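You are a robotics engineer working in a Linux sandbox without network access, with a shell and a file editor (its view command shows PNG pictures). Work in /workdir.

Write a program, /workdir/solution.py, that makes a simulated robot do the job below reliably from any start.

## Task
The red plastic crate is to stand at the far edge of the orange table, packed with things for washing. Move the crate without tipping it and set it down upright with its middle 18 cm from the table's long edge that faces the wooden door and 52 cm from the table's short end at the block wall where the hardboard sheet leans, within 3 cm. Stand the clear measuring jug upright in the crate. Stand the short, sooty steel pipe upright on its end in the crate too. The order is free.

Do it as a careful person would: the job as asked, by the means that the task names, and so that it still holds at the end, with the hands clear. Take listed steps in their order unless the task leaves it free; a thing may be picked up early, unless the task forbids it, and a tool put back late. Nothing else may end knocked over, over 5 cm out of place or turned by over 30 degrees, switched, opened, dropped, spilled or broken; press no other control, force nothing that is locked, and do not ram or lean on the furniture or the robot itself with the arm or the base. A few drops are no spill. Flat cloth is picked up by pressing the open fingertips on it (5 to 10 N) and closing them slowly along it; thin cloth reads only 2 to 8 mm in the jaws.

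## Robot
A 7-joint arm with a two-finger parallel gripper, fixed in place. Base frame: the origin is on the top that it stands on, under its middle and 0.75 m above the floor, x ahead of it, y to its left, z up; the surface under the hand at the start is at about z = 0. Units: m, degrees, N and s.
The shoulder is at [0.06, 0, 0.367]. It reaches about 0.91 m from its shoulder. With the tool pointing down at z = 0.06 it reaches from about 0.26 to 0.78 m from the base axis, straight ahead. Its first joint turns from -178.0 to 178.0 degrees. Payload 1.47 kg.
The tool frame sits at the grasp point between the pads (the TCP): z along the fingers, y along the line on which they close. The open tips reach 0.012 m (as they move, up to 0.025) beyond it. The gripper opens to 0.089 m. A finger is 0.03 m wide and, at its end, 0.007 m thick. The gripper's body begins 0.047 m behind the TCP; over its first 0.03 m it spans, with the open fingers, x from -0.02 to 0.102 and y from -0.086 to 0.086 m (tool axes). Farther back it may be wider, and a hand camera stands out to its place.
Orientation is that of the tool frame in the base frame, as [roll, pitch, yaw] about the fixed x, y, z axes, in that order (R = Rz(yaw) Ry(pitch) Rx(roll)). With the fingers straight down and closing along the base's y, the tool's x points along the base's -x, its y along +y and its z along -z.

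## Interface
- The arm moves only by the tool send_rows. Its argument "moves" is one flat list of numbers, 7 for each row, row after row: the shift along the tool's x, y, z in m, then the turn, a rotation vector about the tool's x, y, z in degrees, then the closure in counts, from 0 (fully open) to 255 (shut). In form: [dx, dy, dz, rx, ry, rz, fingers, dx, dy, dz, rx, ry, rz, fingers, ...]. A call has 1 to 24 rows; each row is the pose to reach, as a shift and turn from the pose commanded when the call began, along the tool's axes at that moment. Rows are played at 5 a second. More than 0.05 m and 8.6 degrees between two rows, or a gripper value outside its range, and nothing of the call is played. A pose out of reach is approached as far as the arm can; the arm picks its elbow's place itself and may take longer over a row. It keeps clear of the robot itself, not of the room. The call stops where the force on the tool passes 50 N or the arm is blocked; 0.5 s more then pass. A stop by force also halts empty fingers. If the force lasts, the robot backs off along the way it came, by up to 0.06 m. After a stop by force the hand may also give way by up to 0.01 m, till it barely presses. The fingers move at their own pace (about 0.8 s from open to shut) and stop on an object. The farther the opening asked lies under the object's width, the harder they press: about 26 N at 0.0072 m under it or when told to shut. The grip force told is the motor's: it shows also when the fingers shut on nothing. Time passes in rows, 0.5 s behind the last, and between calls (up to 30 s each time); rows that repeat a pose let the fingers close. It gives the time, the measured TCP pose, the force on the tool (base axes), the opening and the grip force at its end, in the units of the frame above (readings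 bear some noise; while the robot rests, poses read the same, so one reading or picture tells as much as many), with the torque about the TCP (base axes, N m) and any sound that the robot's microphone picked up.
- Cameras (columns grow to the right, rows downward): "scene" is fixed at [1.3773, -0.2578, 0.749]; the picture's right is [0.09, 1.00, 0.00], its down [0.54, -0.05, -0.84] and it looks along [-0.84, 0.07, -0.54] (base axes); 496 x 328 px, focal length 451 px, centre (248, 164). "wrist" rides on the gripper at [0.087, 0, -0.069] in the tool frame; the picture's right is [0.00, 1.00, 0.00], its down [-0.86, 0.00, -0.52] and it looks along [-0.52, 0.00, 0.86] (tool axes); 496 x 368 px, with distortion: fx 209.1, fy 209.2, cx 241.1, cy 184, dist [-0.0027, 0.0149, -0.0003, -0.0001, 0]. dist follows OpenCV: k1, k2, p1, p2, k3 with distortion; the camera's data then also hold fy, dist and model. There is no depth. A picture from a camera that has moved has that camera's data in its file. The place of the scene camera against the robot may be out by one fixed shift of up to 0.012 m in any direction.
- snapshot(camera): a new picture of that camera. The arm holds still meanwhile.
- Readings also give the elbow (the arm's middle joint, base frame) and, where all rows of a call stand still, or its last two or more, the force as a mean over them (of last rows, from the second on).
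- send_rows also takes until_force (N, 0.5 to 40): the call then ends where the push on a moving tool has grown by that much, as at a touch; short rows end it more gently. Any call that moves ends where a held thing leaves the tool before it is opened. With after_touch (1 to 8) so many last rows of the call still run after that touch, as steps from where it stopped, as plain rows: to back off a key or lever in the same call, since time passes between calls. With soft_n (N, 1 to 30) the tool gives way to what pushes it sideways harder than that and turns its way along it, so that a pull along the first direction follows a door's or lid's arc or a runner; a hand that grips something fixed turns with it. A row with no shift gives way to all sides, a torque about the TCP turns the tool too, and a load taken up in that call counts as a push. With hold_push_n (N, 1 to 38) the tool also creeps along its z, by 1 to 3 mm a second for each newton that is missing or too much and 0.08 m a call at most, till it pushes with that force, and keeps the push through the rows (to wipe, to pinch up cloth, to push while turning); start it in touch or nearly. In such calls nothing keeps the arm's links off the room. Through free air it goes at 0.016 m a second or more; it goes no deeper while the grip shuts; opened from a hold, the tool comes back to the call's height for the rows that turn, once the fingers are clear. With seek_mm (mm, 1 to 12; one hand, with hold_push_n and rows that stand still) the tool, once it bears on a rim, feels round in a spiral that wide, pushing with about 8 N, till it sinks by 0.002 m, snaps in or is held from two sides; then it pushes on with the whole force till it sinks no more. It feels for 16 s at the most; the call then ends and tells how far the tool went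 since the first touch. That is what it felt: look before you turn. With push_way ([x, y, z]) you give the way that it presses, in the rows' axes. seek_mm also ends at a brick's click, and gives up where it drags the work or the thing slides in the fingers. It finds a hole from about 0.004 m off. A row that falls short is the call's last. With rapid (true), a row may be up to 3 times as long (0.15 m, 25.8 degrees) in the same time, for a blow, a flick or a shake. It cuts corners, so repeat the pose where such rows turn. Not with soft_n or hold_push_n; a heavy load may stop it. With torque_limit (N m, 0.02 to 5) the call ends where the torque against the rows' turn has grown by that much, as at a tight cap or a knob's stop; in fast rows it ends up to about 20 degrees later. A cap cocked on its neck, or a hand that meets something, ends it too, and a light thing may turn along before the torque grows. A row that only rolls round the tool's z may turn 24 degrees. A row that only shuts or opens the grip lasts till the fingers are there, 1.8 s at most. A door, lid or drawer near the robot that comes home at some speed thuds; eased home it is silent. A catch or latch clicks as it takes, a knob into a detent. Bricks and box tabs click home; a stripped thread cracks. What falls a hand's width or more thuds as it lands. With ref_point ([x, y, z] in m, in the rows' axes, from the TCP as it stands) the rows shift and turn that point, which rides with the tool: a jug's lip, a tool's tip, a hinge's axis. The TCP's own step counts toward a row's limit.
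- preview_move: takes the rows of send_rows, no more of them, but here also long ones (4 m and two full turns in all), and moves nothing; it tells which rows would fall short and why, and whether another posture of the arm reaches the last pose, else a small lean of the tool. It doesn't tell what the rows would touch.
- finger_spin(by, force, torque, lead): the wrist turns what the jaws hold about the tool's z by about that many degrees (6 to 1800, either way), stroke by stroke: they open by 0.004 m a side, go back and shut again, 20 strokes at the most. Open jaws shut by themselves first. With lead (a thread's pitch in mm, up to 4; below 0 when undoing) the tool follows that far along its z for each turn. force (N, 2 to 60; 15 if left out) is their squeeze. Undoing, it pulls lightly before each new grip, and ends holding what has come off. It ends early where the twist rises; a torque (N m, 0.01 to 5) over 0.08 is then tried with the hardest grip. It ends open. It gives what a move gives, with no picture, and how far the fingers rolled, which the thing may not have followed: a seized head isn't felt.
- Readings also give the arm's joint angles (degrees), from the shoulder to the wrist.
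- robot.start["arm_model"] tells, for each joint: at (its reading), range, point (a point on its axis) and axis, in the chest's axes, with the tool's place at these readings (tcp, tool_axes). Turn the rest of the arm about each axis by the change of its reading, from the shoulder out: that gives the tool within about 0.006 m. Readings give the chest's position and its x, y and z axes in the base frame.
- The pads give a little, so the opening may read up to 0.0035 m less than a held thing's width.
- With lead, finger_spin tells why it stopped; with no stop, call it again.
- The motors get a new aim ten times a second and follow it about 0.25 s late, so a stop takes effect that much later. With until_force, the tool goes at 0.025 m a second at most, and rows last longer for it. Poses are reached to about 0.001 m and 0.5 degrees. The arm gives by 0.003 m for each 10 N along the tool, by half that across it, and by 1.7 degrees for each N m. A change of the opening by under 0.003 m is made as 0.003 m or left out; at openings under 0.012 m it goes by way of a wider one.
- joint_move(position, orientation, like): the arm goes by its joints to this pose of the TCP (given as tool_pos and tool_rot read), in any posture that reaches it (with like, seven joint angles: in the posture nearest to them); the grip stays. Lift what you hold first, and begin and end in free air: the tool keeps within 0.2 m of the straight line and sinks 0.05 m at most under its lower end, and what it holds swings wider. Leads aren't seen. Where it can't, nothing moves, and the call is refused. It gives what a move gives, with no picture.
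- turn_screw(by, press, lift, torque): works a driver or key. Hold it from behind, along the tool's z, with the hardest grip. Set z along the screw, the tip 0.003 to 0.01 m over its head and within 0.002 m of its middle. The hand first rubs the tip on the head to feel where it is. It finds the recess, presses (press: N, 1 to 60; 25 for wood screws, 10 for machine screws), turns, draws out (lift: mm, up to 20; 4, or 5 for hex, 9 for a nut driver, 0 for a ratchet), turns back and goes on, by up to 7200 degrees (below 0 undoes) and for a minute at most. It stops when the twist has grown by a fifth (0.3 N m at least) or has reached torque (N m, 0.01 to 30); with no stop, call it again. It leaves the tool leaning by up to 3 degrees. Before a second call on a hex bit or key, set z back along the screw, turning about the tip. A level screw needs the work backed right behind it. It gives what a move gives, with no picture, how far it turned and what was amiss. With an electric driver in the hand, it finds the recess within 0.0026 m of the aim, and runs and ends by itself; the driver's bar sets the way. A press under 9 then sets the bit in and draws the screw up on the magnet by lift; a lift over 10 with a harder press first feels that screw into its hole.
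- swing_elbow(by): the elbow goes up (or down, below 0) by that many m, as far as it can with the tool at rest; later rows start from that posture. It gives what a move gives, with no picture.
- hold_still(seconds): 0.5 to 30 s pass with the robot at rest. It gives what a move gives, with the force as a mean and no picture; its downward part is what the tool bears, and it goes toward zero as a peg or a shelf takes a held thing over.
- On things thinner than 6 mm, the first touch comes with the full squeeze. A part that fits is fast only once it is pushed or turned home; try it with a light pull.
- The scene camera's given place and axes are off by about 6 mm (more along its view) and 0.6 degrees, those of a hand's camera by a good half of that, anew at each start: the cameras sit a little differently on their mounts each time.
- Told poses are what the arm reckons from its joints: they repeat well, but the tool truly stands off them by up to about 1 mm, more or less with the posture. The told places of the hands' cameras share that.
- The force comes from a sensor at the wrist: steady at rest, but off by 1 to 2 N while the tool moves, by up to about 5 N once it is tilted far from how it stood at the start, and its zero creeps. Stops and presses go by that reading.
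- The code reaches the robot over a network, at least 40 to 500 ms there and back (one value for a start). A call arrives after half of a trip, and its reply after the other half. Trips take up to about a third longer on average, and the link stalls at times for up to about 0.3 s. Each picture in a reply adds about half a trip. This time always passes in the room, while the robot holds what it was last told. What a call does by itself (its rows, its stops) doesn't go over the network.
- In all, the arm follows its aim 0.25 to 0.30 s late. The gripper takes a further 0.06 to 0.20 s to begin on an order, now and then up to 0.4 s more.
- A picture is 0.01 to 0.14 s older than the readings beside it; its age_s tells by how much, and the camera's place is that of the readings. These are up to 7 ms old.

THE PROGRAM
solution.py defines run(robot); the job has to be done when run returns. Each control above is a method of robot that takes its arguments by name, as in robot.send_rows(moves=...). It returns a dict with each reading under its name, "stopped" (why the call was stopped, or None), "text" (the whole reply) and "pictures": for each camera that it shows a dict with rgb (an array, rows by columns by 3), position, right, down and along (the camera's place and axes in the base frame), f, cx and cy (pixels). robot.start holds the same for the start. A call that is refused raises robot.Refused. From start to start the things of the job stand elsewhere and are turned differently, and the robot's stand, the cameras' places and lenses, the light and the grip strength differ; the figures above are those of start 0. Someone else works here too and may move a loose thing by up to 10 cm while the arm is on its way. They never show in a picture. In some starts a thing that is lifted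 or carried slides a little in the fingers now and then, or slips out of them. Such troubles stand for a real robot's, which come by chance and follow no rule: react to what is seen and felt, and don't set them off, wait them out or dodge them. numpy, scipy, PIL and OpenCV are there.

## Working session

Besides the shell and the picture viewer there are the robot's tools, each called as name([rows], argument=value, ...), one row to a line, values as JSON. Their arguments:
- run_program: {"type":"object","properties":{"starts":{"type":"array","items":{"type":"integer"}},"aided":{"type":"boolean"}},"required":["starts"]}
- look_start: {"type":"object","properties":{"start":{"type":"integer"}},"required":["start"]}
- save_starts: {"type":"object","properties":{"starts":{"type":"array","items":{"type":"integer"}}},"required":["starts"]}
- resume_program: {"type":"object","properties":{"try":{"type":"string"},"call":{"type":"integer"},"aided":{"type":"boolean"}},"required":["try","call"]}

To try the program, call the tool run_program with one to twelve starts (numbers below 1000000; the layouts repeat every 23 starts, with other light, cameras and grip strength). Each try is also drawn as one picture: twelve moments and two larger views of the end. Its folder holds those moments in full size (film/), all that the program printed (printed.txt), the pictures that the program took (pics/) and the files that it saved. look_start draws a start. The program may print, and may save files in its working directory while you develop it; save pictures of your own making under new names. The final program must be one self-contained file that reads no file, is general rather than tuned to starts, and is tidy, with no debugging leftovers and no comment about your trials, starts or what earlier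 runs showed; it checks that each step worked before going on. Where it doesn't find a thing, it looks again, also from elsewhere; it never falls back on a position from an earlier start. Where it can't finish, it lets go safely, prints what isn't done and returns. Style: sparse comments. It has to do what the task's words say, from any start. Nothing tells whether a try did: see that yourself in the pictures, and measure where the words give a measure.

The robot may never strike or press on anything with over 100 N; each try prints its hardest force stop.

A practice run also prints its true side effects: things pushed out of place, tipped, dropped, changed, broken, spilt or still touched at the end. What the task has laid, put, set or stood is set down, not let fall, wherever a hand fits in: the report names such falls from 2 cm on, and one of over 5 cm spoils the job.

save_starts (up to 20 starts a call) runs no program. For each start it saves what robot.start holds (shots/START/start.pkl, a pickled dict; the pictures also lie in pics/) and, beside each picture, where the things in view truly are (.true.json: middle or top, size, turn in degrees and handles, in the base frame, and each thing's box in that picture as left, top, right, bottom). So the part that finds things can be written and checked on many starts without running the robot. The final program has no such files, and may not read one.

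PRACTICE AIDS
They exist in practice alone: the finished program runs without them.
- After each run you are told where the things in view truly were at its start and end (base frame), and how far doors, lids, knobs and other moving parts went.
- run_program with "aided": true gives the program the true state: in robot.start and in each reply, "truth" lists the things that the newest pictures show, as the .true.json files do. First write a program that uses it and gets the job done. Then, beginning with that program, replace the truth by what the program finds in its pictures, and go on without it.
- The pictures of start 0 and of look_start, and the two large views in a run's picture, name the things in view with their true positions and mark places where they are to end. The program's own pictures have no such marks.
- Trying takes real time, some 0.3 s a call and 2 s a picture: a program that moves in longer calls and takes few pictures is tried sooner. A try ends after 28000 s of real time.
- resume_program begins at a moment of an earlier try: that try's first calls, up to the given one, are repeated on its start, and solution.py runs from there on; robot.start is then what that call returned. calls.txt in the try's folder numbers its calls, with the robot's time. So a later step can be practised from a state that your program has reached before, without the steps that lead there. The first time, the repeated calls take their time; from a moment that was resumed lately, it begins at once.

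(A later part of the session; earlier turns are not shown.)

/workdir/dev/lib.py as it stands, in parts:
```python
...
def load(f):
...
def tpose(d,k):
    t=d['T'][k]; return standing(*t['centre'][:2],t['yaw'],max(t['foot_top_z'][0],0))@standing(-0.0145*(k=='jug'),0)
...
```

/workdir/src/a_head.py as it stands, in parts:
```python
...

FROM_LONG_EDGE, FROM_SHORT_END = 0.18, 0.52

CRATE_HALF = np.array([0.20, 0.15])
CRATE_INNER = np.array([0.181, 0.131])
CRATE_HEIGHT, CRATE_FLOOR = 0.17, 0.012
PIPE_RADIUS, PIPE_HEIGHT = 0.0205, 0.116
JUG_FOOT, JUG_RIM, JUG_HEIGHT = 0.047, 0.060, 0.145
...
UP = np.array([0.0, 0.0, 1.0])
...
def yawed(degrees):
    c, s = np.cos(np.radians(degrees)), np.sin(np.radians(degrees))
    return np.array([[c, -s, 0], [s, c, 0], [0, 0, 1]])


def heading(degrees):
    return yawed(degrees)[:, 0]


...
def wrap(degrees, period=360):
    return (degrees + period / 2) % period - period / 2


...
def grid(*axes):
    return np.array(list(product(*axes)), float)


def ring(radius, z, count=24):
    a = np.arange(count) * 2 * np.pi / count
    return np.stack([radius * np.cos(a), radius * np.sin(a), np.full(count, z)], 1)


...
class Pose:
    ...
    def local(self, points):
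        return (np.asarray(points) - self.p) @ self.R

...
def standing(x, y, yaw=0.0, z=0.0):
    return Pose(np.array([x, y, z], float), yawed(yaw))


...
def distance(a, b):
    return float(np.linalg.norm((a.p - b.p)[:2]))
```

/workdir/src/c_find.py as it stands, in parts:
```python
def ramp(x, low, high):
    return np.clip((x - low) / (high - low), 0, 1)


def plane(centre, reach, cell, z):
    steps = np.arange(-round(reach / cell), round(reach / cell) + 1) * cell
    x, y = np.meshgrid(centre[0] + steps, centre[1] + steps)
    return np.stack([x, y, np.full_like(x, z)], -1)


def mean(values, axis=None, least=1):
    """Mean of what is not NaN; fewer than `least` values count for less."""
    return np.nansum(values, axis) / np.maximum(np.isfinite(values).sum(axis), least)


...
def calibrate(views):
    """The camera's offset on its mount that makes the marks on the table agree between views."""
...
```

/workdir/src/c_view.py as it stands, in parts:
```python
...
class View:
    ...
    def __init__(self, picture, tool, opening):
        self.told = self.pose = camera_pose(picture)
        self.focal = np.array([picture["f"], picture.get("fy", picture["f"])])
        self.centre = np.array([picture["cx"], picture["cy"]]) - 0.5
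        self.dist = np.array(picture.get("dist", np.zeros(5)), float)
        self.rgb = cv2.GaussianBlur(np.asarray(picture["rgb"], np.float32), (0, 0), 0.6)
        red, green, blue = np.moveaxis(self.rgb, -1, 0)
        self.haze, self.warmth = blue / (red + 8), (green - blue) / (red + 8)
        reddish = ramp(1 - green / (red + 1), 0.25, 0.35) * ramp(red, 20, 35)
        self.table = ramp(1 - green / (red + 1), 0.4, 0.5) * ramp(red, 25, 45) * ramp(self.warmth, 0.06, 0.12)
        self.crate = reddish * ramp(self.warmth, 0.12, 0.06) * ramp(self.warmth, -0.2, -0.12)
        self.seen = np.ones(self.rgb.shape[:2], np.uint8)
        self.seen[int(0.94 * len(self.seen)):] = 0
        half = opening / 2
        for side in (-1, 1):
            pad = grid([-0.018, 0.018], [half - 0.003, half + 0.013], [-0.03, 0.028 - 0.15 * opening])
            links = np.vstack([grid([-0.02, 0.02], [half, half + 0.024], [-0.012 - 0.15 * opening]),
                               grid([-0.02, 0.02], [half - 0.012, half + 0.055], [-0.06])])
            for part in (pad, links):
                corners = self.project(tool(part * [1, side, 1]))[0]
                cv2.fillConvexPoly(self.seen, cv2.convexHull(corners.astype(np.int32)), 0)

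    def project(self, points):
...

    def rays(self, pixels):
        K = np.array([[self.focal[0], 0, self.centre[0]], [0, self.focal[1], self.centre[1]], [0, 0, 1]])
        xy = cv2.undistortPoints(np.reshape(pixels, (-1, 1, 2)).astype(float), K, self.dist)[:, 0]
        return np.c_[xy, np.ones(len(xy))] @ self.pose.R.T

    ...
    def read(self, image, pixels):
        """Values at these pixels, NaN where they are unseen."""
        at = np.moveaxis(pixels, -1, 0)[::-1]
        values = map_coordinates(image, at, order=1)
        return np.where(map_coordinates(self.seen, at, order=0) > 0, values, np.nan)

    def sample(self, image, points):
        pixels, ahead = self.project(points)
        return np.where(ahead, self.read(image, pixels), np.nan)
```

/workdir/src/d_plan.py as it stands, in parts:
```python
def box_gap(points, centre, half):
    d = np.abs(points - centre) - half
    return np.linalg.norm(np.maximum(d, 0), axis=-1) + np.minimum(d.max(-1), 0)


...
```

```bash
cd /workdir; python3 - <<'E'
s=open('src/c_view.py').read()
a=s.index("        red, green, blue"); b=s.index("        self.seen = np.ones")
s=s[:a]+"""        red, green, blue = np.moveaxis(self.rgb, -1, 0)
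        redness, warmth = 1 - green / (red + 1), (green - blue) / (red + 8)
        self.haze = blue / (red + 8)
        self.reddish = ramp(redness, 0.25, 0.35) * ramp(red, 20, 35) * ramp(warmth, -0.2, -0.12)
        self.table = self.reddish * ramp(redness, 0.4, 0.5) * ramp(warmth, 0.06, 0.12)
        self.crate = self.reddish * ramp(warmth, 0.12, 0.06)
        self.board = ramp(warmth, 0.17, 0.23) * ramp(warmth, 0.55, 0.45) * ramp(redness, 0.35, 0.28)
        lit = red[self.reddish > 0.5]
        self.light = red / (np.percentile(lit, 85) if lit.size else 200)
"""+s[b:]
s=s[:s.index("    def rays(")]+'''    def sample(self, image, points):
        """The image's values at these points of the room, NaN where they are unseen."""
        pixels, ahead = self.project(points)
        at = np.moveaxis(pixels, -1, 0)[::-1]
        seen = ahead & (map_coordinates(self.seen, at, order=0) > 0)
        return np.where(seen, map_coordinates(image, at, order=1), np.nan).astype(np.float32)

    def pixel_size(self, point):
        return float(np.linalg.norm(point - self.pose.p)) / self.focal[0]


'''
open('src/c_view.py','w').write(s)
s=open('src/a_head.py').read()
s=s.replace("FROM_LONG_EDGE, FROM_SHORT_END = 0.18, 0.52\n","FROM_LONG_EDGE, FROM_SHORT_END = 0.18, 0.52\nTABLE_LENGTH, TABLE_WIDTH = 1.40, 0.84\n")
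open('src/a_head.py','w').write(s)
E
cat >> src/c_find.py <<'E'
def rectangle(low, high, z, margin=0.02, spacing=0.01):
    """Points along the sides of a rectangle, with their outward normals."""
    points, normals = [], []
    for axis, (side, limit) in product((0, 1), ((-1, low), (1, high))):
        for along in np.arange(low[1 - axis] + margin, high[1 - axis] - margin, spacing):
            points.append([limit[0], along, z] if axis == 0 else [along, limit[1], z])
            normals.append(side * np.eye(3)[axis])
    return np.array(points), np.array(normals)


def tally(views, cue, cells):
    """Sum of a cue over the views at each cell, and how many views see the cell."""
    values = np.array([view.sample(getattr(view, cue), cells) for view in views])
    return np.nansum(values, 0), np.isfinite(values).sum(0).astype(np.float32)


def gather(image, offsets, weights, cell):
    """For each cell, the weighted sum of the image at these offsets from it."""
    at = np.round(offsets[:, :2] / cell).astype(int)
    size = np.abs(at).max()
    kernel = np.zeros((2 * size + 1,) * 2, np.float32)
    np.add.at(kernel, (at[:, 1] + size, at[:, 0] + size), weights)
    return cv2.filter2D(image.astype(np.float32), -1, kernel, borderType=cv2.BORDER_CONSTANT)


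def best_pose(cells, yaws, score):
    maps = np.array([score(yawed(yaw).T) for yaw in yaws])
    k, row, column = np.unravel_index(maps.argmax(), maps.shape)
    return standing(*cells[row, column, :2], yaws[k])


def fit_edges(views, cue, pose, points, normals, reaches):
    """Moves an outline onto the edges where a cue ends; also gives the points that lie on one."""
    for reach in reaches:
        offsets = np.linspace(-reach, reach, 41)
        p, n = pose(points), normals @ pose.R.T
        slopes = np.c_[n[:, :2], np.cross(p - pose.p, n)[:, 2]]
        index, gaps, sizes = [], [], []
        for view in views:
            profile = view.sample(getattr(view, cue), p[:, None] + offsets[:, None] * n[:, None])
            facing = ((view.pose.p - p) * n).sum(1) < 0.012
            good = facing & np.isfinite(profile).all(1)
            good &= (profile[:, :12].max(1) > 0.7) & (profile[:, -4:].mean(1) < 0.3)
            index += list(np.flatnonzero(good))
            gaps += list(offsets[np.argmax(np.cumsum(profile[good] - 0.5, 1), 1)] + reach / 40)
            sizes += [view.pixel_size(point) for point in p[good]]
        if len(index) < 8:
            return pose, np.zeros(len(points), bool)
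        fit = least_squares(lambda x: np.r_[(slopes[index] @ x - gaps) / np.maximum(sizes, reach / 8), 10 * x],
                            np.zeros(3), loss="cauchy", x_scale=0.01)
        pose = Pose(pose.p + [*fit.x[:2], 0], yawed(np.degrees(fit.x[2])) @ pose.R)
    return pose, np.isin(np.arange(len(points)), np.array(index)[np.abs(fit.fun[:-3]) < 1.5])


# The table's frame: origin at the corner of the door's edge and the hardboard's end, x toward that end.
TABLE_EDGE = rectangle([-TABLE_LENGTH, -TABLE_WIDTH], [0, 0], 0.0)
CRATE_EDGE = rectangle(-CRATE_HALF, CRATE_HALF, CRATE_HEIGHT - 0.002, 0.025, 0.006)


def spot_table(views):
    cell = 0.015
    cells = plane([0, 0], 2.0, cell, 0.0)
    table, board = (total / np.maximum(count, 1) for total, count in
                    (tally(views, cue, cells) for cue in ("table", "board")))
    points, normals = TABLE_EDGE
    rim = np.vstack([points + by * normals for by in (-0.03, -0.015, 0.015, 0.03)])
    signs = np.repeat([1, 1, -1, -1], len(points))
    beyond = grid(np.arange(0.02, 0.12, 0.02), np.arange(-TABLE_WIDTH - 0.05, -0.6, 0.01), [0])
    return best_pose(cells, np.arange(0, 360, 1.5),
                     lambda R: gather(table, rim @ R, signs, cell) + gather(board, beyond @ R, 1.0, cell))


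def fit_table(views, table):
    """The table's frame from the two edges that the goal is measured from, or None."""
    points, normals = TABLE_EDGE
    used = normals.sum(1) > 0
    table, found = fit_edges(views, "table", table, points[used], normals[used], (0.045, 0.025, 0.018))
    on_end, on_side = normals[used][found].sum(0)[:2]
    return table if on_end >= 8 and on_side >= 25 else None


def find_crate(views, centre, reach, yaws=range(0, 180, 3)):
    cell = 0.004 if reach < 0.3 else 0.008
    cells = plane(centre, reach + 0.28, cell, CRATE_HEIGHT)
    total, count = tally(views, "crate", cells)
    inside = np.linalg.norm((cells - centre)[..., :2], axis=-1) < reach
    points, normals = CRATE_EDGE
    rim = np.vstack([points + by * normals for by in (-0.014, -0.006, 0.006, 0.014)])
    signs = np.repeat([1, 1, -1, -1], len(points))
    crate = best_pose(cells, yaws, lambda R: inside * gather(total - count / 2, rim @ R, signs, cell))
    crate, found = fit_edges(views, "crate", crate, points, normals, (0.016, 0.01))
    return crate if np.abs(normals[found]).sum(0)[:2].min() >= 10 and found.sum() >= 45 else None


def round_about(view, image, centre, reach, cell, z, radii):
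    """For each cell of a plane, the image on circles about it: radius, direction, row, column."""
    margin = round(max(radii) / cell) + 1
    top = view.sample(image, plane(centre, reach + margin * cell, cell, z))
    size = len(top) - 2 * margin
    return np.array([[top[j:j + size, i:i + size] for i, j, _ in np.round(ring(r / cell, 0) + margin).astype(int)]
                     for r in radii])


def pipe_evidence(view, centre, reach, cell, z):
    """The bore is a black disc in lighter surroundings."""
    gap = max(0.004, 1.6 * view.pixel_size(centre))
    middle, inner, outer = round_about(view, view.light, centre, reach, cell, z + PIPE_HEIGHT,
                                       (0.006, PIPE_RADIUS - gap - 0.001, PIPE_RADIUS + gap))
    black = ramp(mean(middle, 0), 0.3, 0.18)
    return black * ramp(np.log((outer + 0.05) / (inner + 0.05)), 0.2, 1.2) + 0 * middle


def rim_evidence(inner, rim, outer):
    return 0.6 * np.clip((rim - outer) / 0.05, -1, 1) + 0.4 * np.clip((rim - inner) / 0.03, -1, 1)


def jug_evidence(view, centre, reach, cell, z):
    """The rim is a pale ring with the table or the crate showing through."""
    gap, radius = max(0.003, 2.2 * view.pixel_size(centre)), JUG_RIM - 0.0013
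    rings = round_about(view, view.haze, centre, reach, cell, z + JUG_HEIGHT, (radius - gap, radius, radius + gap))
    through = round_about(view, view.reddish, centre, reach, cell, z + JUG_HEIGHT, (0.6 * radius,))[0]
    return rim_evidence(*rings) * ramp(mean(through, 0), 0.2, 0.5)


EVIDENCE = {"pipe": pipe_evidence, "jug": jug_evidence}


def circles(name, views, centre, reach, z, cell, count=1, allowed=None):
    """The likeliest places of the pipe's or the jug's mouth, with their scores."""
    cells = plane(centre, reach, cell, z)
    total, seen = np.zeros((2, *cells.shape[:2]))
    for view in views:
        evidence = EVIDENCE[name](view, centre, reach, cell, z)
        total += np.nansum(evidence, 0)
        seen += np.isfinite(evidence).sum(0)
    score = total / np.maximum(seen, 12 if len(views) == 1 else 36)
    if allowed:
        score *= allowed(cells)
    peaks = []
    for _ in range(count):
        at = np.unravel_index(score.argmax(), score.shape)
        peaks.append((float(score[at]), standing(*cells[at][:2], z=z)))
        score[np.linalg.norm(cells - cells[at], axis=-1) < 0.06] = 0
    return peaks


def handle_direction(views, jug):
    """The jug's yaw from its handle and its spout, and how clearly they show."""
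    arm = grid(np.arange(0.068, 0.095, 0.004), [0], [0.13])
    spout = np.array([(0.0587 + 0.0135 * (1 - abs(a) / 30) ** 1.3) * heading(180 + a) + JUG_HEIGHT * UP
                      for a in range(-15, 16, 3)])
    yaws = np.arange(0, 360, 2)
    turns = np.array([yawed(yaw).T for yaw in yaws])
    scores = np.zeros(len(yaws))
    for view in views:
        def haze(points):
            return view.sample(view.haze, jug.p + points @ turns)

        gap = max(0.003, 2.2 * view.pixel_size(jug.p + JUG_HEIGHT * UP)) * heading(0)
        for side in (-1, 1):
            step = haze(arm + [0, side * 0.006, 0]) - haze(arm + [0, side * 0.016, 0])
            scores += mean(np.clip(step / 0.05, -1, 1), 1, len(arm)) / 2
        scores += mean(rim_evidence(haze(spout + gap), haze(spout), haze(spout - gap)), 1, len(spout))
    scores = sum(np.roll(scores, by) for by in (-1, 0, 1)) / 3
    best = scores.argmax()
    return yaws[best], (scores[best] - scores[np.abs(wrap(yaws - yaws[best])) > 30].max()) / len(views)


E
cat > dev/vis_test.py <<'E'
exec(open('dev/lib.py').read())
import collections
S=collections.defaultdict(list)
for f in sorted(glob.glob(sys.argv[1])):
    L,T=load(f); t=time.time(); tb=T@standing(0.85,0.14)
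    e=calibrate([d['v'] for d in L[1:12]])
    sv=[d['v'] for d in L[1:7]]
    t0=spot_table(sv)
    for d in L[1:]: d['v'].pose=d['v'].told@e
    t1=fit_table([d['v'] for d in L[1:12]],t0); g=np.array([-.52,-.18,0])
    out=f"{f[5:16]} table {1000*tb.local(t0.p)[:2]} {wrap(t0.yaw-tb.yaw):.1f} goal {t1 and (1000*(tb.local(t1(g))-g)[:2]).round(1)}"
    c=find_crate(sv,np.array([0.06,0,0]),0.9); out+=f" crate {c and 1000*distance(c,tpose(L[1],'crate')):.1f}"
    on=lambda P:box_gap(t1.local(P)[...,:2],[-.7,-.42],[.7,.42])<0
    for n in ('pipe','jug'):
        out+=f" {n} "+' '.join(f"{s:.2f}@{1000*distance(p,tpose(L[1],n)):.0f}" for s,p in circles(n,sv,t1([-.7,-.42,0]),0.8,0,0.004,3,on))
    print(out,f'{time.time()-t:.0f}s',flush=True)
    for i,d in enumerate(L):
        w=d['tag'].split()
        if len(w)<2 or w[0] not in('top','high','near','around','left'): continue
        n=w[1]; tp=tpose(d,n); v=d['v']; c0=tp.p+[0.021,-0.013,0]
        if n=='crate':
            c=find_crate([v],c0,0.14,np.arange(-15,16,3)+tp.yaw+1)
            S[d['tag']].append('--' if c is None else f"{1000*distance(c,tp):.0f}/{wrap(c.yaw-tp.yaw,180):.1f}")
        else:
            z=0.012*(tp.p[2]>0.005); pk=circles(n,[v],c0,0.14,z,0.0015,2)
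            s=f"{pk[0][0]:.2f}@{1000*distance(pk[0][1],tp):.0f}({pk[1][0]:.2f})"
            if n=='jug': y,q=handle_direction([v],pk[0][1]); s+=f"y{wrap(y-tp.yaw):.0f}/{q:.1f}"
            S[d['tag']+' in'*(z>0)].append(s)
for k,v in S.items(): print(k,' '.join(v))
E
timeout 550 python3 dev/vis_test.py 'runs/01[01]*/log.pkl'
```

```text
010_start11 table [-110.   -5.] 1.5 goal [-117.8   -4.3] crate 2.4 pipe 0.64@2 0.57@416 0.53@591 jug 0.60@4 0.32@927 0.29@556 6sTraceback (most recent call last):
  File "/workdir/dev/vis_test.py", line 28, in <module>
    S[d['tag']+' in'*(z>0)].append(s)
               ~~~~~^^~~~~
TypeError: can't multiply sequence by non-int of type 'numpy.bool'
```

```bash
cd /workdir; ls; ls src dev runs; wc -l src/* dev/*.py; cat src/a_head.py src/b_arm.py
```

```text
dev
pics
runs
shots
solution.py
src
start0
dev:
base.py
lib.py
plan_test.py
sheet.py
sheet_scene0.png
sheet_scene1.png
sheet_wrist0.png
sheet_wrist1.png
show.py
stub.py
t.py
tail.py
v.png
v1.png
vis_test.py
watchdog.py

runs:
002_start1
003_start2
005_start0
006_start0
007_start0
008_start1
008_start3
008_start7
008_start8
009_start4
010_start11
010_start7
011_start10
011_start13
011_start16
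011_start17
011_start19
011_start2
011_start27
011_start8

src:
a_head.py
b_arm.py
c_find.py
c_view.py
d_plan.py
e_job.py
  104 src/a_head.py
  138 src/b_arm.py
  219 src/c_find.py
   54 src/c_view.py
  176 src/d_plan.py
  175 src/e_job.py
   88 dev/base.py
   26 dev/lib.py
   23 dev/plan_test.py
   19 dev/sheet.py
   12 dev/show.py
   24 dev/stub.py
   16 dev/t.py
   41 dev/tail.py
   29 dev/vis_test.py
    3 dev/watchdog.py
 1147 total
"""Moves the red crate to its place on the orange table and stands the pipe and the jug in it."""
from dataclasses import dataclass, replace
from itertools import combinations, product

import cv2
import numpy as np
from scipy.ndimage import map_coordinates
from scipy.optimize import least_squares
from scipy.spatial.transform import Rotation

FROM_LONG_EDGE, FROM_SHORT_END = 0.18, 0.52
TABLE_LENGTH, TABLE_WIDTH = 1.40, 0.84

CRATE_HALF = np.array([0.20, 0.15])
CRATE_INNER = np.array([0.181, 0.131])
CRATE_HEIGHT, CRATE_FLOOR = 0.17, 0.012
PIPE_RADIUS, PIPE_HEIGHT = 0.0205, 0.116
JUG_FOOT, JUG_RIM, JUG_HEIGHT = 0.047, 0.060, 0.145

FULL_OPENING = 0.089
TRAVEL_HEIGHT = 0.29
UP = np.array([0.0, 0.0, 1.0])


class Failed(Exception):
    """A step did not work."""


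def turn(axis, degrees):
    return Rotation.from_rotvec(np.asarray(axis, float) * degrees, degrees=True).as_matrix()


def yawed(degrees):
    c, s = np.cos(np.radians(degrees)), np.sin(np.radians(degrees))
    return np.array([[c, -s, 0], [s, c, 0], [0, 0, 1]])


def heading(degrees):
    return yawed(degrees)[:, 0]


def bearing(v):
    return np.degrees(np.arctan2(v[1], v[0]))


def wrap(degrees, period=360):
    return (degrees + period / 2) % period - period / 2


def pointing(yaw, tilt=0.0):
    """Tool axes: camera side toward yaw, fingers down and swung that way by tilt."""
    return yawed(yaw) @ turn([0, -1, 0], tilt) @ np.diag([1.0, -1.0, -1.0])


def grid(*axes):
    return np.array(list(product(*axes)), float)


def ring(radius, z, count=24):
    a = np.arange(count) * 2 * np.pi / count
    return np.stack([radius * np.cos(a), radius * np.sin(a), np.full(count, z)], 1)


@dataclass
class Pose:
    p: np.ndarray
    R: np.ndarray

    def __call__(self, points):
        return np.asarray(points) @ self.R.T + self.p

    def __matmul__(self, other):
        return Pose(self(other.p), self.R @ other.R)

    def local(self, points):
        return (np.asarray(points) - self.p) @ self.R

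    def inverse(self):
        return Pose(-self.p @ self.R, self.R.T)

    def shifted(self, by):
        return Pose(self.p + by, self.R)

    def backed(self, by):
        return self.shifted(-by * self.R[:, 2])

    @property
    def yaw(self):
        return bearing(self.R[:, 0])


def standing(x, y, yaw=0.0, z=0.0):
    return Pose(np.array([x, y, z], float), yawed(yaw))


def between(a, b, share):
    swing = Rotation.from_matrix(b.R @ a.R.T).as_rotvec()
    return Pose(a.p + share * (b.p - a.p), Rotation.from_rotvec(share * swing).as_matrix() @ a.R)


def distance(a, b):
    return float(np.linalg.norm((a.p - b.p)[:2]))


class Kinematics:
    def __init__(self, start):
        model, chest = start["arm_model"], np.array(start["chest position"])
        self.zero = np.radians(model["at"])
        self.points = np.array(model["point"]) + chest
        self.axes = np.array(model["axis"]) / np.linalg.norm(model["axis"], axis=1)[:, None]
        self.tool = Pose(np.array(model["tcp"]) + chest, np.array(model["tool_axes"]).T)
        self.pivot = self.points[0] * [1, 1, 0]
        low, high = np.array(model["range"]).T
        # Keeps off the joint stops, a stretched or folded elbow and the post behind the arm.
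        self.low = np.radians(np.maximum(low + 4, [-150, -48, -60, 32, -120, -80, -166]))
        self.high = np.radians(np.minimum(high - 4, [150, 100, 60, 180, 120, 150, 166]))

    def polar(self, p):
        return bearing(p - self.pivot), float(np.linalg.norm((p - self.pivot)[:2]))

    def at(self, azimuth, radius, z):
        return self.pivot + radius * heading(azimuth) + z * UP

    def forward(self, q):
        R, t = np.tile(np.eye(3), (len(q), 1, 1)), np.zeros((len(q), 3))
        points, axes = [], []
        for point, axis, angle in zip(self.points, self.axes, (q - self.zero).T):
            points.append(R @ point + t)
            axes.append(R @ axis)
            R = R @ Rotation.from_rotvec(angle[:, None] * axis).as_matrix()
            t = points[-1] - R @ point
        return R @ self.tool.p + t, R @ self.tool.R, np.stack(points, 1), np.stack(axes, 1)

    def solve(self, poses):
        """Elbow-up joint angles in degrees for each pose, NaN where there are none."""
        p, R = np.array([x.p for x in poses]), np.array([x.R for x in poses])
        q = np.tile(np.radians([0.0, 0, 0, 100, 0, 70, 0]), (len(p), 1))
        q[:, 0] = np.arctan2(p[:, 1] - self.pivot[1], p[:, 0] - self.pivot[0])
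        D = self.forward(q)[1].transpose(0, 2, 1) @ R
        q[:, 6] = np.arctan2(D[:, 1, 0] - D[:, 0, 1], D[:, 0, 0] + D[:, 1, 1])
        result, active = np.full_like(q, np.nan), np.arange(len(p))
        for _ in range(30):
            q = np.clip(q, self.low, self.high)
            t, Q, points, axes = self.forward(q)
            swing = Rotation.from_matrix(R[active] @ Q.transpose(0, 2, 1)).as_rotvec()
            error = np.hstack([p[active] - t, 0.3 * swing, -0.1 * q[:, 2:3]])
            done = np.abs(error).max(1) < 5e-4
            result[active[done]] = np.degrees(q[done])
            if done.all():
                break
            J = np.concatenate([np.cross(axes, t[:, None] - points), 0.3 * axes, np.zeros((len(q), 7, 1))], 2)
            J[:, 2, 6] = 0.1
            step = np.linalg.solve(J @ J.transpose(0, 2, 1) + 2e-4 * np.eye(7), J @ error[..., None])[..., 0]
            q = (q + step / np.maximum(1, np.abs(step).max(1, keepdims=True) / 0.5))[~done]
            active = active[~done]
        return result

    def followed(self, paths):
        """For equally long paths: how many poses of each the arm can pass in a row."""
        q = self.solve([pose for path in paths for pose in path]).reshape(len(paths), -1, 7)
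        jumps = np.abs(np.diff(q, axis=1, prepend=q[:, :1])).max(2)
        return np.cumprod(jumps < 75, axis=1).sum(1)


class Arm:
    def __init__(self, robot):
        self.robot, self.kin = robot, Kinematics(robot.start)
        self.state, self.closure = robot.start, 0

    @property
    def pose(self):
        return Pose(np.array(self.state["tool_pos"]),
                    Rotation.from_euler("xyz", self.state["tool_rot"], degrees=True).as_matrix())

    @property
    def opening(self):
        return self.state["opening"]

    def play(self, poses, **options):
        """Plays poses as rows; False if the arm was stopped."""
        for first in range(0, len(poses), 24):
            origin = self.pose if first == 0 else poses[first - 1]
            rows = []
            for pose in poses[first:first + 24]:
                step = origin.inverse() @ pose
                rows += [*step.p, *Rotation.from_matrix(step.R).as_rotvec(degrees=True), self.closure]
            self.state = self.robot.send_rows(moves=[float(x) for x in rows], **options)
            if self.state["stopped"]:
                return False
        return True

    def follow(self, *path, step=0.035, swing=7.0, **options):
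        poses, last = [], self.pose
        for pose in path:
            angle = np.degrees(Rotation.from_matrix(last.R.T @ pose.R).magnitude())
            count = int(max(np.linalg.norm(pose.p - last.p) / step, angle / swing)) + 1
            poses += [between(last, pose, (i + 1) / count) for i in range(count)]
            last = pose
        return self.play(poses, **options)

    def move(self, *path, **options):
        if not self.follow(*path, **options):
            raise Failed("the arm was stopped: " + self.state["stopped"])
        if np.linalg.norm(self.pose.p - path[-1].p) > 0.012:
            raise Failed("the arm fell short")

    def set_opening(self, width):
        self.closure = int(np.clip(255 * (1 - width / (FULL_OPENING + 0.002)), 0, 255))
        self.play([self.pose] * 5)

    def force(self):
        self.state = self.robot.hold_still(seconds=0.5)
        return np.array(self.state["contact_force"])

    def rise(self):
        """Up to travel height, leaning toward the middle of the reach if need be."""
        pose = self.pose
        if pose.p[2] < TRAVEL_HEIGHT - 0.015:
            azimuth, radius = self.kin.polar(pose.p)
            inward = np.sign(0.45 - radius) * heading(azimuth)
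            ends = [pose.shifted((TRAVEL_HEIGHT - pose.p[2]) * UP + by * inward) for by in (0, 0.03, 0.06, 0.1)]
            self.follow(ends[int(np.argmax(np.isfinite(self.kin.solve(ends)[:, 0])))])

    def travel(self, pose):
        """Through free air by the joints; False if there is no way."""
        self.rise()
        halfway = Pose(self.kin.at(self.kin.polar(pose.p)[0], 0.45, 0.45), pointing(self.kin.polar(pose.p)[0]))
        return self.joint_move(pose) or (self.joint_move(halfway) and self.joint_move(pose))

    def joint_move(self, pose):
        joints = self.kin.solve([pose])[0]
        if np.isnan(joints[0]):
            return False
        try:
            self.state = self.robot.joint_move(
                position=pose.p.tolist(), like=joints.tolist(),
                orientation=Rotation.from_matrix(pose.R).as_euler("xyz", degrees=True).tolist())
        except self.robot.Refused:
            return False
        return not self.state["stopped"]
```

```bash
cd /workdir; cat src/c_view.py src/c_find.py
```

```text
def camera_pose(picture):
    axes = np.array([picture["right"], picture["down"], picture["along"]], float).T
    return Pose(np.array(picture["position"], float), Rotation.from_matrix(axes).as_matrix())


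class View:
    """A wrist picture with its colour cues; the hand's own pixels count as unseen."""

    def __init__(self, picture, tool, opening):
        self.told = self.pose = camera_pose(picture)
        self.focal = np.array([picture["f"], picture.get("fy", picture["f"])])
        self.centre = np.array([picture["cx"], picture["cy"]]) - 0.5
        self.dist = np.array(picture.get("dist", np.zeros(5)), float)
        self.rgb = cv2.GaussianBlur(np.asarray(picture["rgb"], np.float32), (0, 0), 0.6)
        red, green, blue = np.moveaxis(self.rgb, -1, 0)
        redness, warmth = 1 - green / (red + 1), (green - blue) / (red + 8)
        self.haze = blue / (red + 8)
        self.reddish = ramp(redness, 0.25, 0.35) * ramp(red, 20, 35) * ramp(warmth, -0.2, -0.12)
        self.table = self.reddish * ramp(redness, 0.4, 0.5) * ramp(warmth, 0.06, 0.12)
        self.crate = self.reddish * ramp(warmth, 0.12, 0.06)
        self.board = ramp(warmth, 0.17, 0.23) * ramp(warmth, 0.55, 0.45) * ramp(redness, 0.35, 0.28)
        lit = red[self.reddish > 0.5]
        self.light = red / (np.percentile(lit, 85) if lit.size else 200)
        self.seen = np.ones(self.rgb.shape[:2], np.uint8)
        self.seen[int(0.94 * len(self.seen)):] = 0
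        half = opening / 2
        for side in (-1, 1):
            pad = grid([-0.018, 0.018], [half - 0.003, half + 0.013], [-0.03, 0.028 - 0.15 * opening])
            links = np.vstack([grid([-0.02, 0.02], [half, half + 0.024], [-0.012 - 0.15 * opening]),
                               grid([-0.02, 0.02], [half - 0.012, half + 0.055], [-0.06])])
            for part in (pad, links):
                corners = self.project(tool(part * [1, side, 1]))[0]
                cv2.fillConvexPoly(self.seen, cv2.convexHull(corners.astype(np.int32)), 0)

    def project(self, points):
        local = self.pose.local(points)
        ahead = local[..., 2] > 0.005
        xy = local[..., :2] / np.maximum(local[..., 2:], 0.005)
        r2 = np.minimum((xy ** 2).sum(-1, keepdims=True), 2.6)
        k1, k2, p1, p2, k3 = self.dist
        xy = xy * (1 + r2 * (k1 + r2 * (k2 + r2 * k3)) + 2 * xy @ [[p2], [p1]]) + r2 * [p2, p1]
        return xy * self.focal + self.centre, ahead

    def sample(self, image, points):
        """The image's values at these points of the room, NaN where they are unseen."""
        pixels, ahead = self.project(points)
        at = np.moveaxis(pixels, -1, 0)[::-1]
        seen = ahead & (map_coordinates(self.seen, at, order=0) > 0)
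        return np.where(seen, map_coordinates(image, at, order=1), np.nan).astype(np.float32)

    def pixel_size(self, point):
        return float(np.linalg.norm(point - self.pose.p)) / self.focal[0]


def ramp(x, low, high):
    return np.clip((x - low) / (high - low), 0, 1)


def plane(centre, reach, cell, z):
    steps = np.arange(-round(reach / cell), round(reach / cell) + 1) * cell
    x, y = np.meshgrid(centre[0] + steps, centre[1] + steps)
    return np.stack([x, y, np.full_like(x, z)], -1)


def mean(values, axis=None, least=1):
    """Mean of what is not NaN; fewer than `least` values count for less."""
    return np.nansum(values, axis) / np.maximum(np.isfinite(values).sum(axis), least)


def mount_error(x):
    return Pose(x[:3], Rotation.from_rotvec(x[3:]).as_matrix())


def calibrate(views):
    """The camera's offset on its mount that makes the marks on the table agree between views."""
    cells = plane(np.mean([view.told.p for view in views], 0), 1.0, 0.003, 0.0)
    maps = []
    for view in views:
        marks = np.nan_to_num(view.sample(view.haze, cells), nan=0.17)
        near = np.linalg.norm(cells - view.pose.p, axis=-1) < 1.6 * view.pose.p[2]
        clear = np.nan_to_num(view.sample(1 - view.crate, cells), nan=-20.0)
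        table = np.nan_to_num(view.sample(view.table, cells))
        usable = near & (cv2.blur(table, (21, 21)) > 0.8) & (cv2.blur(clear, (25, 25)) > 0.9)
        maps.append(((255 * ramp(cv2.GaussianBlur(marks, (0, 0), 1), 0.1, 0.6)).astype(np.uint8), usable))
    matches = []
    for (a, (first, usable)), (b, (second, also)) in combinations(zip(views, maps), 2):
        corners = cv2.goodFeaturesToTrack(first, 40, 0.03, 8, mask=(usable & also).astype(np.uint8))
        if corners is not None:
            moved, found, _ = cv2.calcOpticalFlowPyrLK(first, second, corners, None, winSize=(15, 15), maxLevel=1)
            ends = [np.c_[0.003 * c[found.ravel() > 0, 0], np.zeros(found.sum())] + cells[0, 0] for c in (corners, moved)]
            matches.append([(view.told, view.pose.local(points)) for view, points in zip((a, b), ends)])

    def on_table(camera, rays):
        rays = rays @ camera.R.T
        return camera.p[:2] - rays[:, :2] * camera.p[2] / rays[:, 2:]

    def misfit(x):
        error = mount_error(x)
        gaps = [on_table(a @ error, u) - on_table(b @ error, v) for (a, u), (b, v) in matches]
        return np.concatenate([gap.ravel() / 0.0015 for gap in gaps] + [x / np.repeat([0.004, 0.007], 3)])

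    rough = least_squares(misfit, np.zeros(6), loss="soft_l1", x_scale=0.005).x
    return mount_error(least_squares(misfit, rough, loss="cauchy", x_scale=0.005).x)


def rectangle(low, high, z, margin=0.02, spacing=0.01):
    """Points along the sides of a rectangle, with their outward normals."""
    points, normals = [], []
    for axis, (side, limit) in product((0, 1), ((-1, low), (1, high))):
        for along in np.arange(low[1 - axis] + margin, high[1 - axis] - margin, spacing):
            points.append([limit[0], along, z] if axis == 0 else [along, limit[1], z])
            normals.append(side * np.eye(3)[axis])
    return np.array(points), np.array(normals)


def tally(views, cue, cells):
    """Sum of a cue over the views at each cell, and how many views see the cell."""
    values = np.array([view.sample(getattr(view, cue), cells) for view in views])
    return np.nansum(values, 0), np.isfinite(values).sum(0).astype(np.float32)


def gather(image, offsets, weights, cell):
    """For each cell, the weighted sum of the image at these offsets from it."""
    at = np.round(offsets[:, :2] / cell).astype(int)
    size = np.abs(at).max()
    kernel = np.zeros((2 * size + 1,) * 2, np.float32)
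    np.add.at(kernel, (at[:, 1] + size, at[:, 0] + size), weights)
    return cv2.filter2D(image.astype(np.float32), -1, kernel, borderType=cv2.BORDER_CONSTANT)


def best_pose(cells, yaws, score):
    maps = np.array([score(yawed(yaw).T) for yaw in yaws])
    k, row, column = np.unravel_index(maps.argmax(), maps.shape)
    return standing(*cells[row, column, :2], yaws[k])


def fit_edges(views, cue, pose, points, normals, reaches):
    """Moves an outline onto the edges where a cue ends; also gives the points that lie on one."""
    for reach in reaches:
        offsets = np.linspace(-reach, reach, 41)
        p, n = pose(points), normals @ pose.R.T
        slopes = np.c_[n[:, :2], np.cross(p - pose.p, n)[:, 2]]
        index, gaps, sizes = [], [], []
        for view in views:
            profile = view.sample(getattr(view, cue), p[:, None] + offsets[:, None] * n[:, None])
            facing = ((view.pose.p - p) * n).sum(1) < 0.012
            good = facing & np.isfinite(profile).all(1)
            good &= (profile[:, :12].max(1) > 0.7) & (profile[:, -4:].mean(1) < 0.3)
            index += list(np.flatnonzero(good))
            gaps += list(offsets[np.argmax(np.cumsum(profile[good] - 0.5, 1), 1)] + reach / 40)
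            sizes += [view.pixel_size(point) for point in p[good]]
        if len(index) < 8:
            return pose, np.zeros(len(points), bool)
        fit = least_squares(lambda x: np.r_[(slopes[index] @ x - gaps) / np.maximum(sizes, reach / 8), 10 * x],
                            np.zeros(3), loss="cauchy", x_scale=0.01)
        pose = Pose(pose.p + [*fit.x[:2], 0], yawed(np.degrees(fit.x[2])) @ pose.R)
    return pose, np.isin(np.arange(len(points)), np.array(index)[np.abs(fit.fun[:-3]) < 1.5])


# The table's frame: origin at the corner of the door's edge and the hardboard's end, x toward that end.
TABLE_EDGE = rectangle([-TABLE_LENGTH, -TABLE_WIDTH], [0, 0], 0.0)
CRATE_EDGE = rectangle(-CRATE_HALF, CRATE_HALF, CRATE_HEIGHT - 0.002, 0.025, 0.006)


def spot_table(views):
    cell = 0.015
    cells = plane([0, 0], 2.0, cell, 0.0)
    table, board = (total / np.maximum(count, 1) for total, count in
                    (tally(views, cue, cells) for cue in ("table", "board")))
    points, normals = TABLE_EDGE
    rim = np.vstack([points + by * normals for by in (-0.03, -0.015, 0.015, 0.03)])
    signs = np.repeat([1, 1, -1, -1], len(points))
    beyond = grid(np.arange(0.02, 0.12, 0.02), np.arange(-TABLE_WIDTH - 0.05, -0.6, 0.01), [0])
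    return best_pose(cells, np.arange(0, 360, 1.5),
                     lambda R: gather(table, rim @ R, signs, cell) + gather(board, beyond @ R, 1.0, cell))


def fit_table(views, table):
    """The table's frame from the two edges that the goal is measured from, or None."""
    points, normals = TABLE_EDGE
    used = normals.sum(1) > 0
    table, found = fit_edges(views, "table", table, points[used], normals[used], (0.045, 0.025, 0.018))
    on_end, on_side = normals[used][found].sum(0)[:2]
    return table if on_end >= 8 and on_side >= 25 else None


def find_crate(views, centre, reach, yaws=range(0, 180, 3)):
    cell = 0.004 if reach < 0.3 else 0.008
    cells = plane(centre, reach + 0.28, cell, CRATE_HEIGHT)
    total, count = tally(views, "crate", cells)
    inside = np.linalg.norm((cells - centre)[..., :2], axis=-1) < reach
    points, normals = CRATE_EDGE
    rim = np.vstack([points + by * normals for by in (-0.014, -0.006, 0.006, 0.014)])
    signs = np.repeat([1, 1, -1, -1], len(points))
    crate = best_pose(cells, yaws, lambda R: inside * gather(total - count / 2, rim @ R, signs, cell))
    crate, found = fit_edges(views, "crate", crate, points, normals, (0.016, 0.01))
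    return crate if np.abs(normals[found]).sum(0)[:2].min() >= 10 and found.sum() >= 45 else None


def round_about(view, image, centre, reach, cell, z, radii):
    """For each cell of a plane, the image on circles about it: radius, direction, row, column."""
    margin = round(max(radii) / cell) + 1
    top = view.sample(image, plane(centre, reach + margin * cell, cell, z))
    size = len(top) - 2 * margin
    return np.array([[top[j:j + size, i:i + size] for i, j, _ in np.round(ring(r / cell, 0) + margin).astype(int)]
                     for r in radii])


def pipe_evidence(view, centre, reach, cell, z):
    """The bore is a black disc in lighter surroundings."""
    gap = max(0.004, 1.6 * view.pixel_size(centre))
    middle, inner, outer = round_about(view, view.light, centre, reach, cell, z + PIPE_HEIGHT,
                                       (0.006, PIPE_RADIUS - gap - 0.001, PIPE_RADIUS + gap))
    black = ramp(mean(middle, 0), 0.3, 0.18)
    return black * ramp(np.log((outer + 0.05) / (inner + 0.05)), 0.2, 1.2) + 0 * middle


def rim_evidence(inner, rim, outer):
    return 0.6 * np.clip((rim - outer) / 0.05, -1, 1) + 0.4 * np.clip((rim - inner) / 0.03, -1, 1)


def jug_evidence(view, centre, reach, cell, z):
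    """The rim is a pale ring with the table or the crate showing through."""
    gap, radius = max(0.003, 2.2 * view.pixel_size(centre)), JUG_RIM - 0.0013
    rings = round_about(view, view.haze, centre, reach, cell, z + JUG_HEIGHT, (radius - gap, radius, radius + gap))
    through = round_about(view, view.reddish, centre, reach, cell, z + JUG_HEIGHT, (0.6 * radius,))[0]
    return rim_evidence(*rings) * ramp(mean(through, 0), 0.2, 0.5)


EVIDENCE = {"pipe": pipe_evidence, "jug": jug_evidence}


def circles(name, views, centre, reach, z, cell, count=1, allowed=None):
    """The likeliest places of the pipe's or the jug's mouth, with their scores."""
    cells = plane(centre, reach, cell, z)
    total, seen = np.zeros((2, *cells.shape[:2]))
    for view in views:
        evidence = EVIDENCE[name](view, centre, reach, cell, z)
        total += np.nansum(evidence, 0)
        seen += np.isfinite(evidence).sum(0)
    score = total / np.maximum(seen, 12 if len(views) == 1 else 36)
    if allowed:
        score *= allowed(cells)
    peaks = []
    for _ in range(count):
        at = np.unravel_index(score.argmax(), score.shape)
        peaks.append((float(score[at]), standing(*cells[at][:2], z=z)))
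        score[np.linalg.norm(cells - cells[at], axis=-1) < 0.06] = 0
    return peaks


def handle_direction(views, jug):
    """The jug's yaw from its handle and its spout, and how clearly they show."""
    arm = grid(np.arange(0.068, 0.095, 0.004), [0], [0.13])
    spout = np.array([(0.0587 + 0.0135 * (1 - abs(a) / 30) ** 1.3) * heading(180 + a) + JUG_HEIGHT * UP
                      for a in range(-15, 16, 3)])
    yaws = np.arange(0, 360, 2)
    turns = np.array([yawed(yaw).T for yaw in yaws])
    scores = np.zeros(len(yaws))
    for view in views:
        def haze(points):
            return view.sample(view.haze, jug.p + points @ turns)

        gap = max(0.003, 2.2 * view.pixel_size(jug.p + JUG_HEIGHT * UP)) * heading(0)
        for side in (-1, 1):
            step = haze(arm + [0, side * 0.006, 0]) - haze(arm + [0, side * 0.016, 0])
            scores += mean(np.clip(step / 0.05, -1, 1), 1, len(arm)) / 2
        scores += mean(rim_evidence(haze(spout + gap), haze(spout), haze(spout - gap)), 1, len(spout))
    scores = sum(np.roll(scores, by) for by in (-1, 0, 1)) / 3
    best = scores.argmax()
    return yaws[best], (scores[best] - scores[np.abs(wrap(yaws - yaws[best])) > 30].max()) / len(views)
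```

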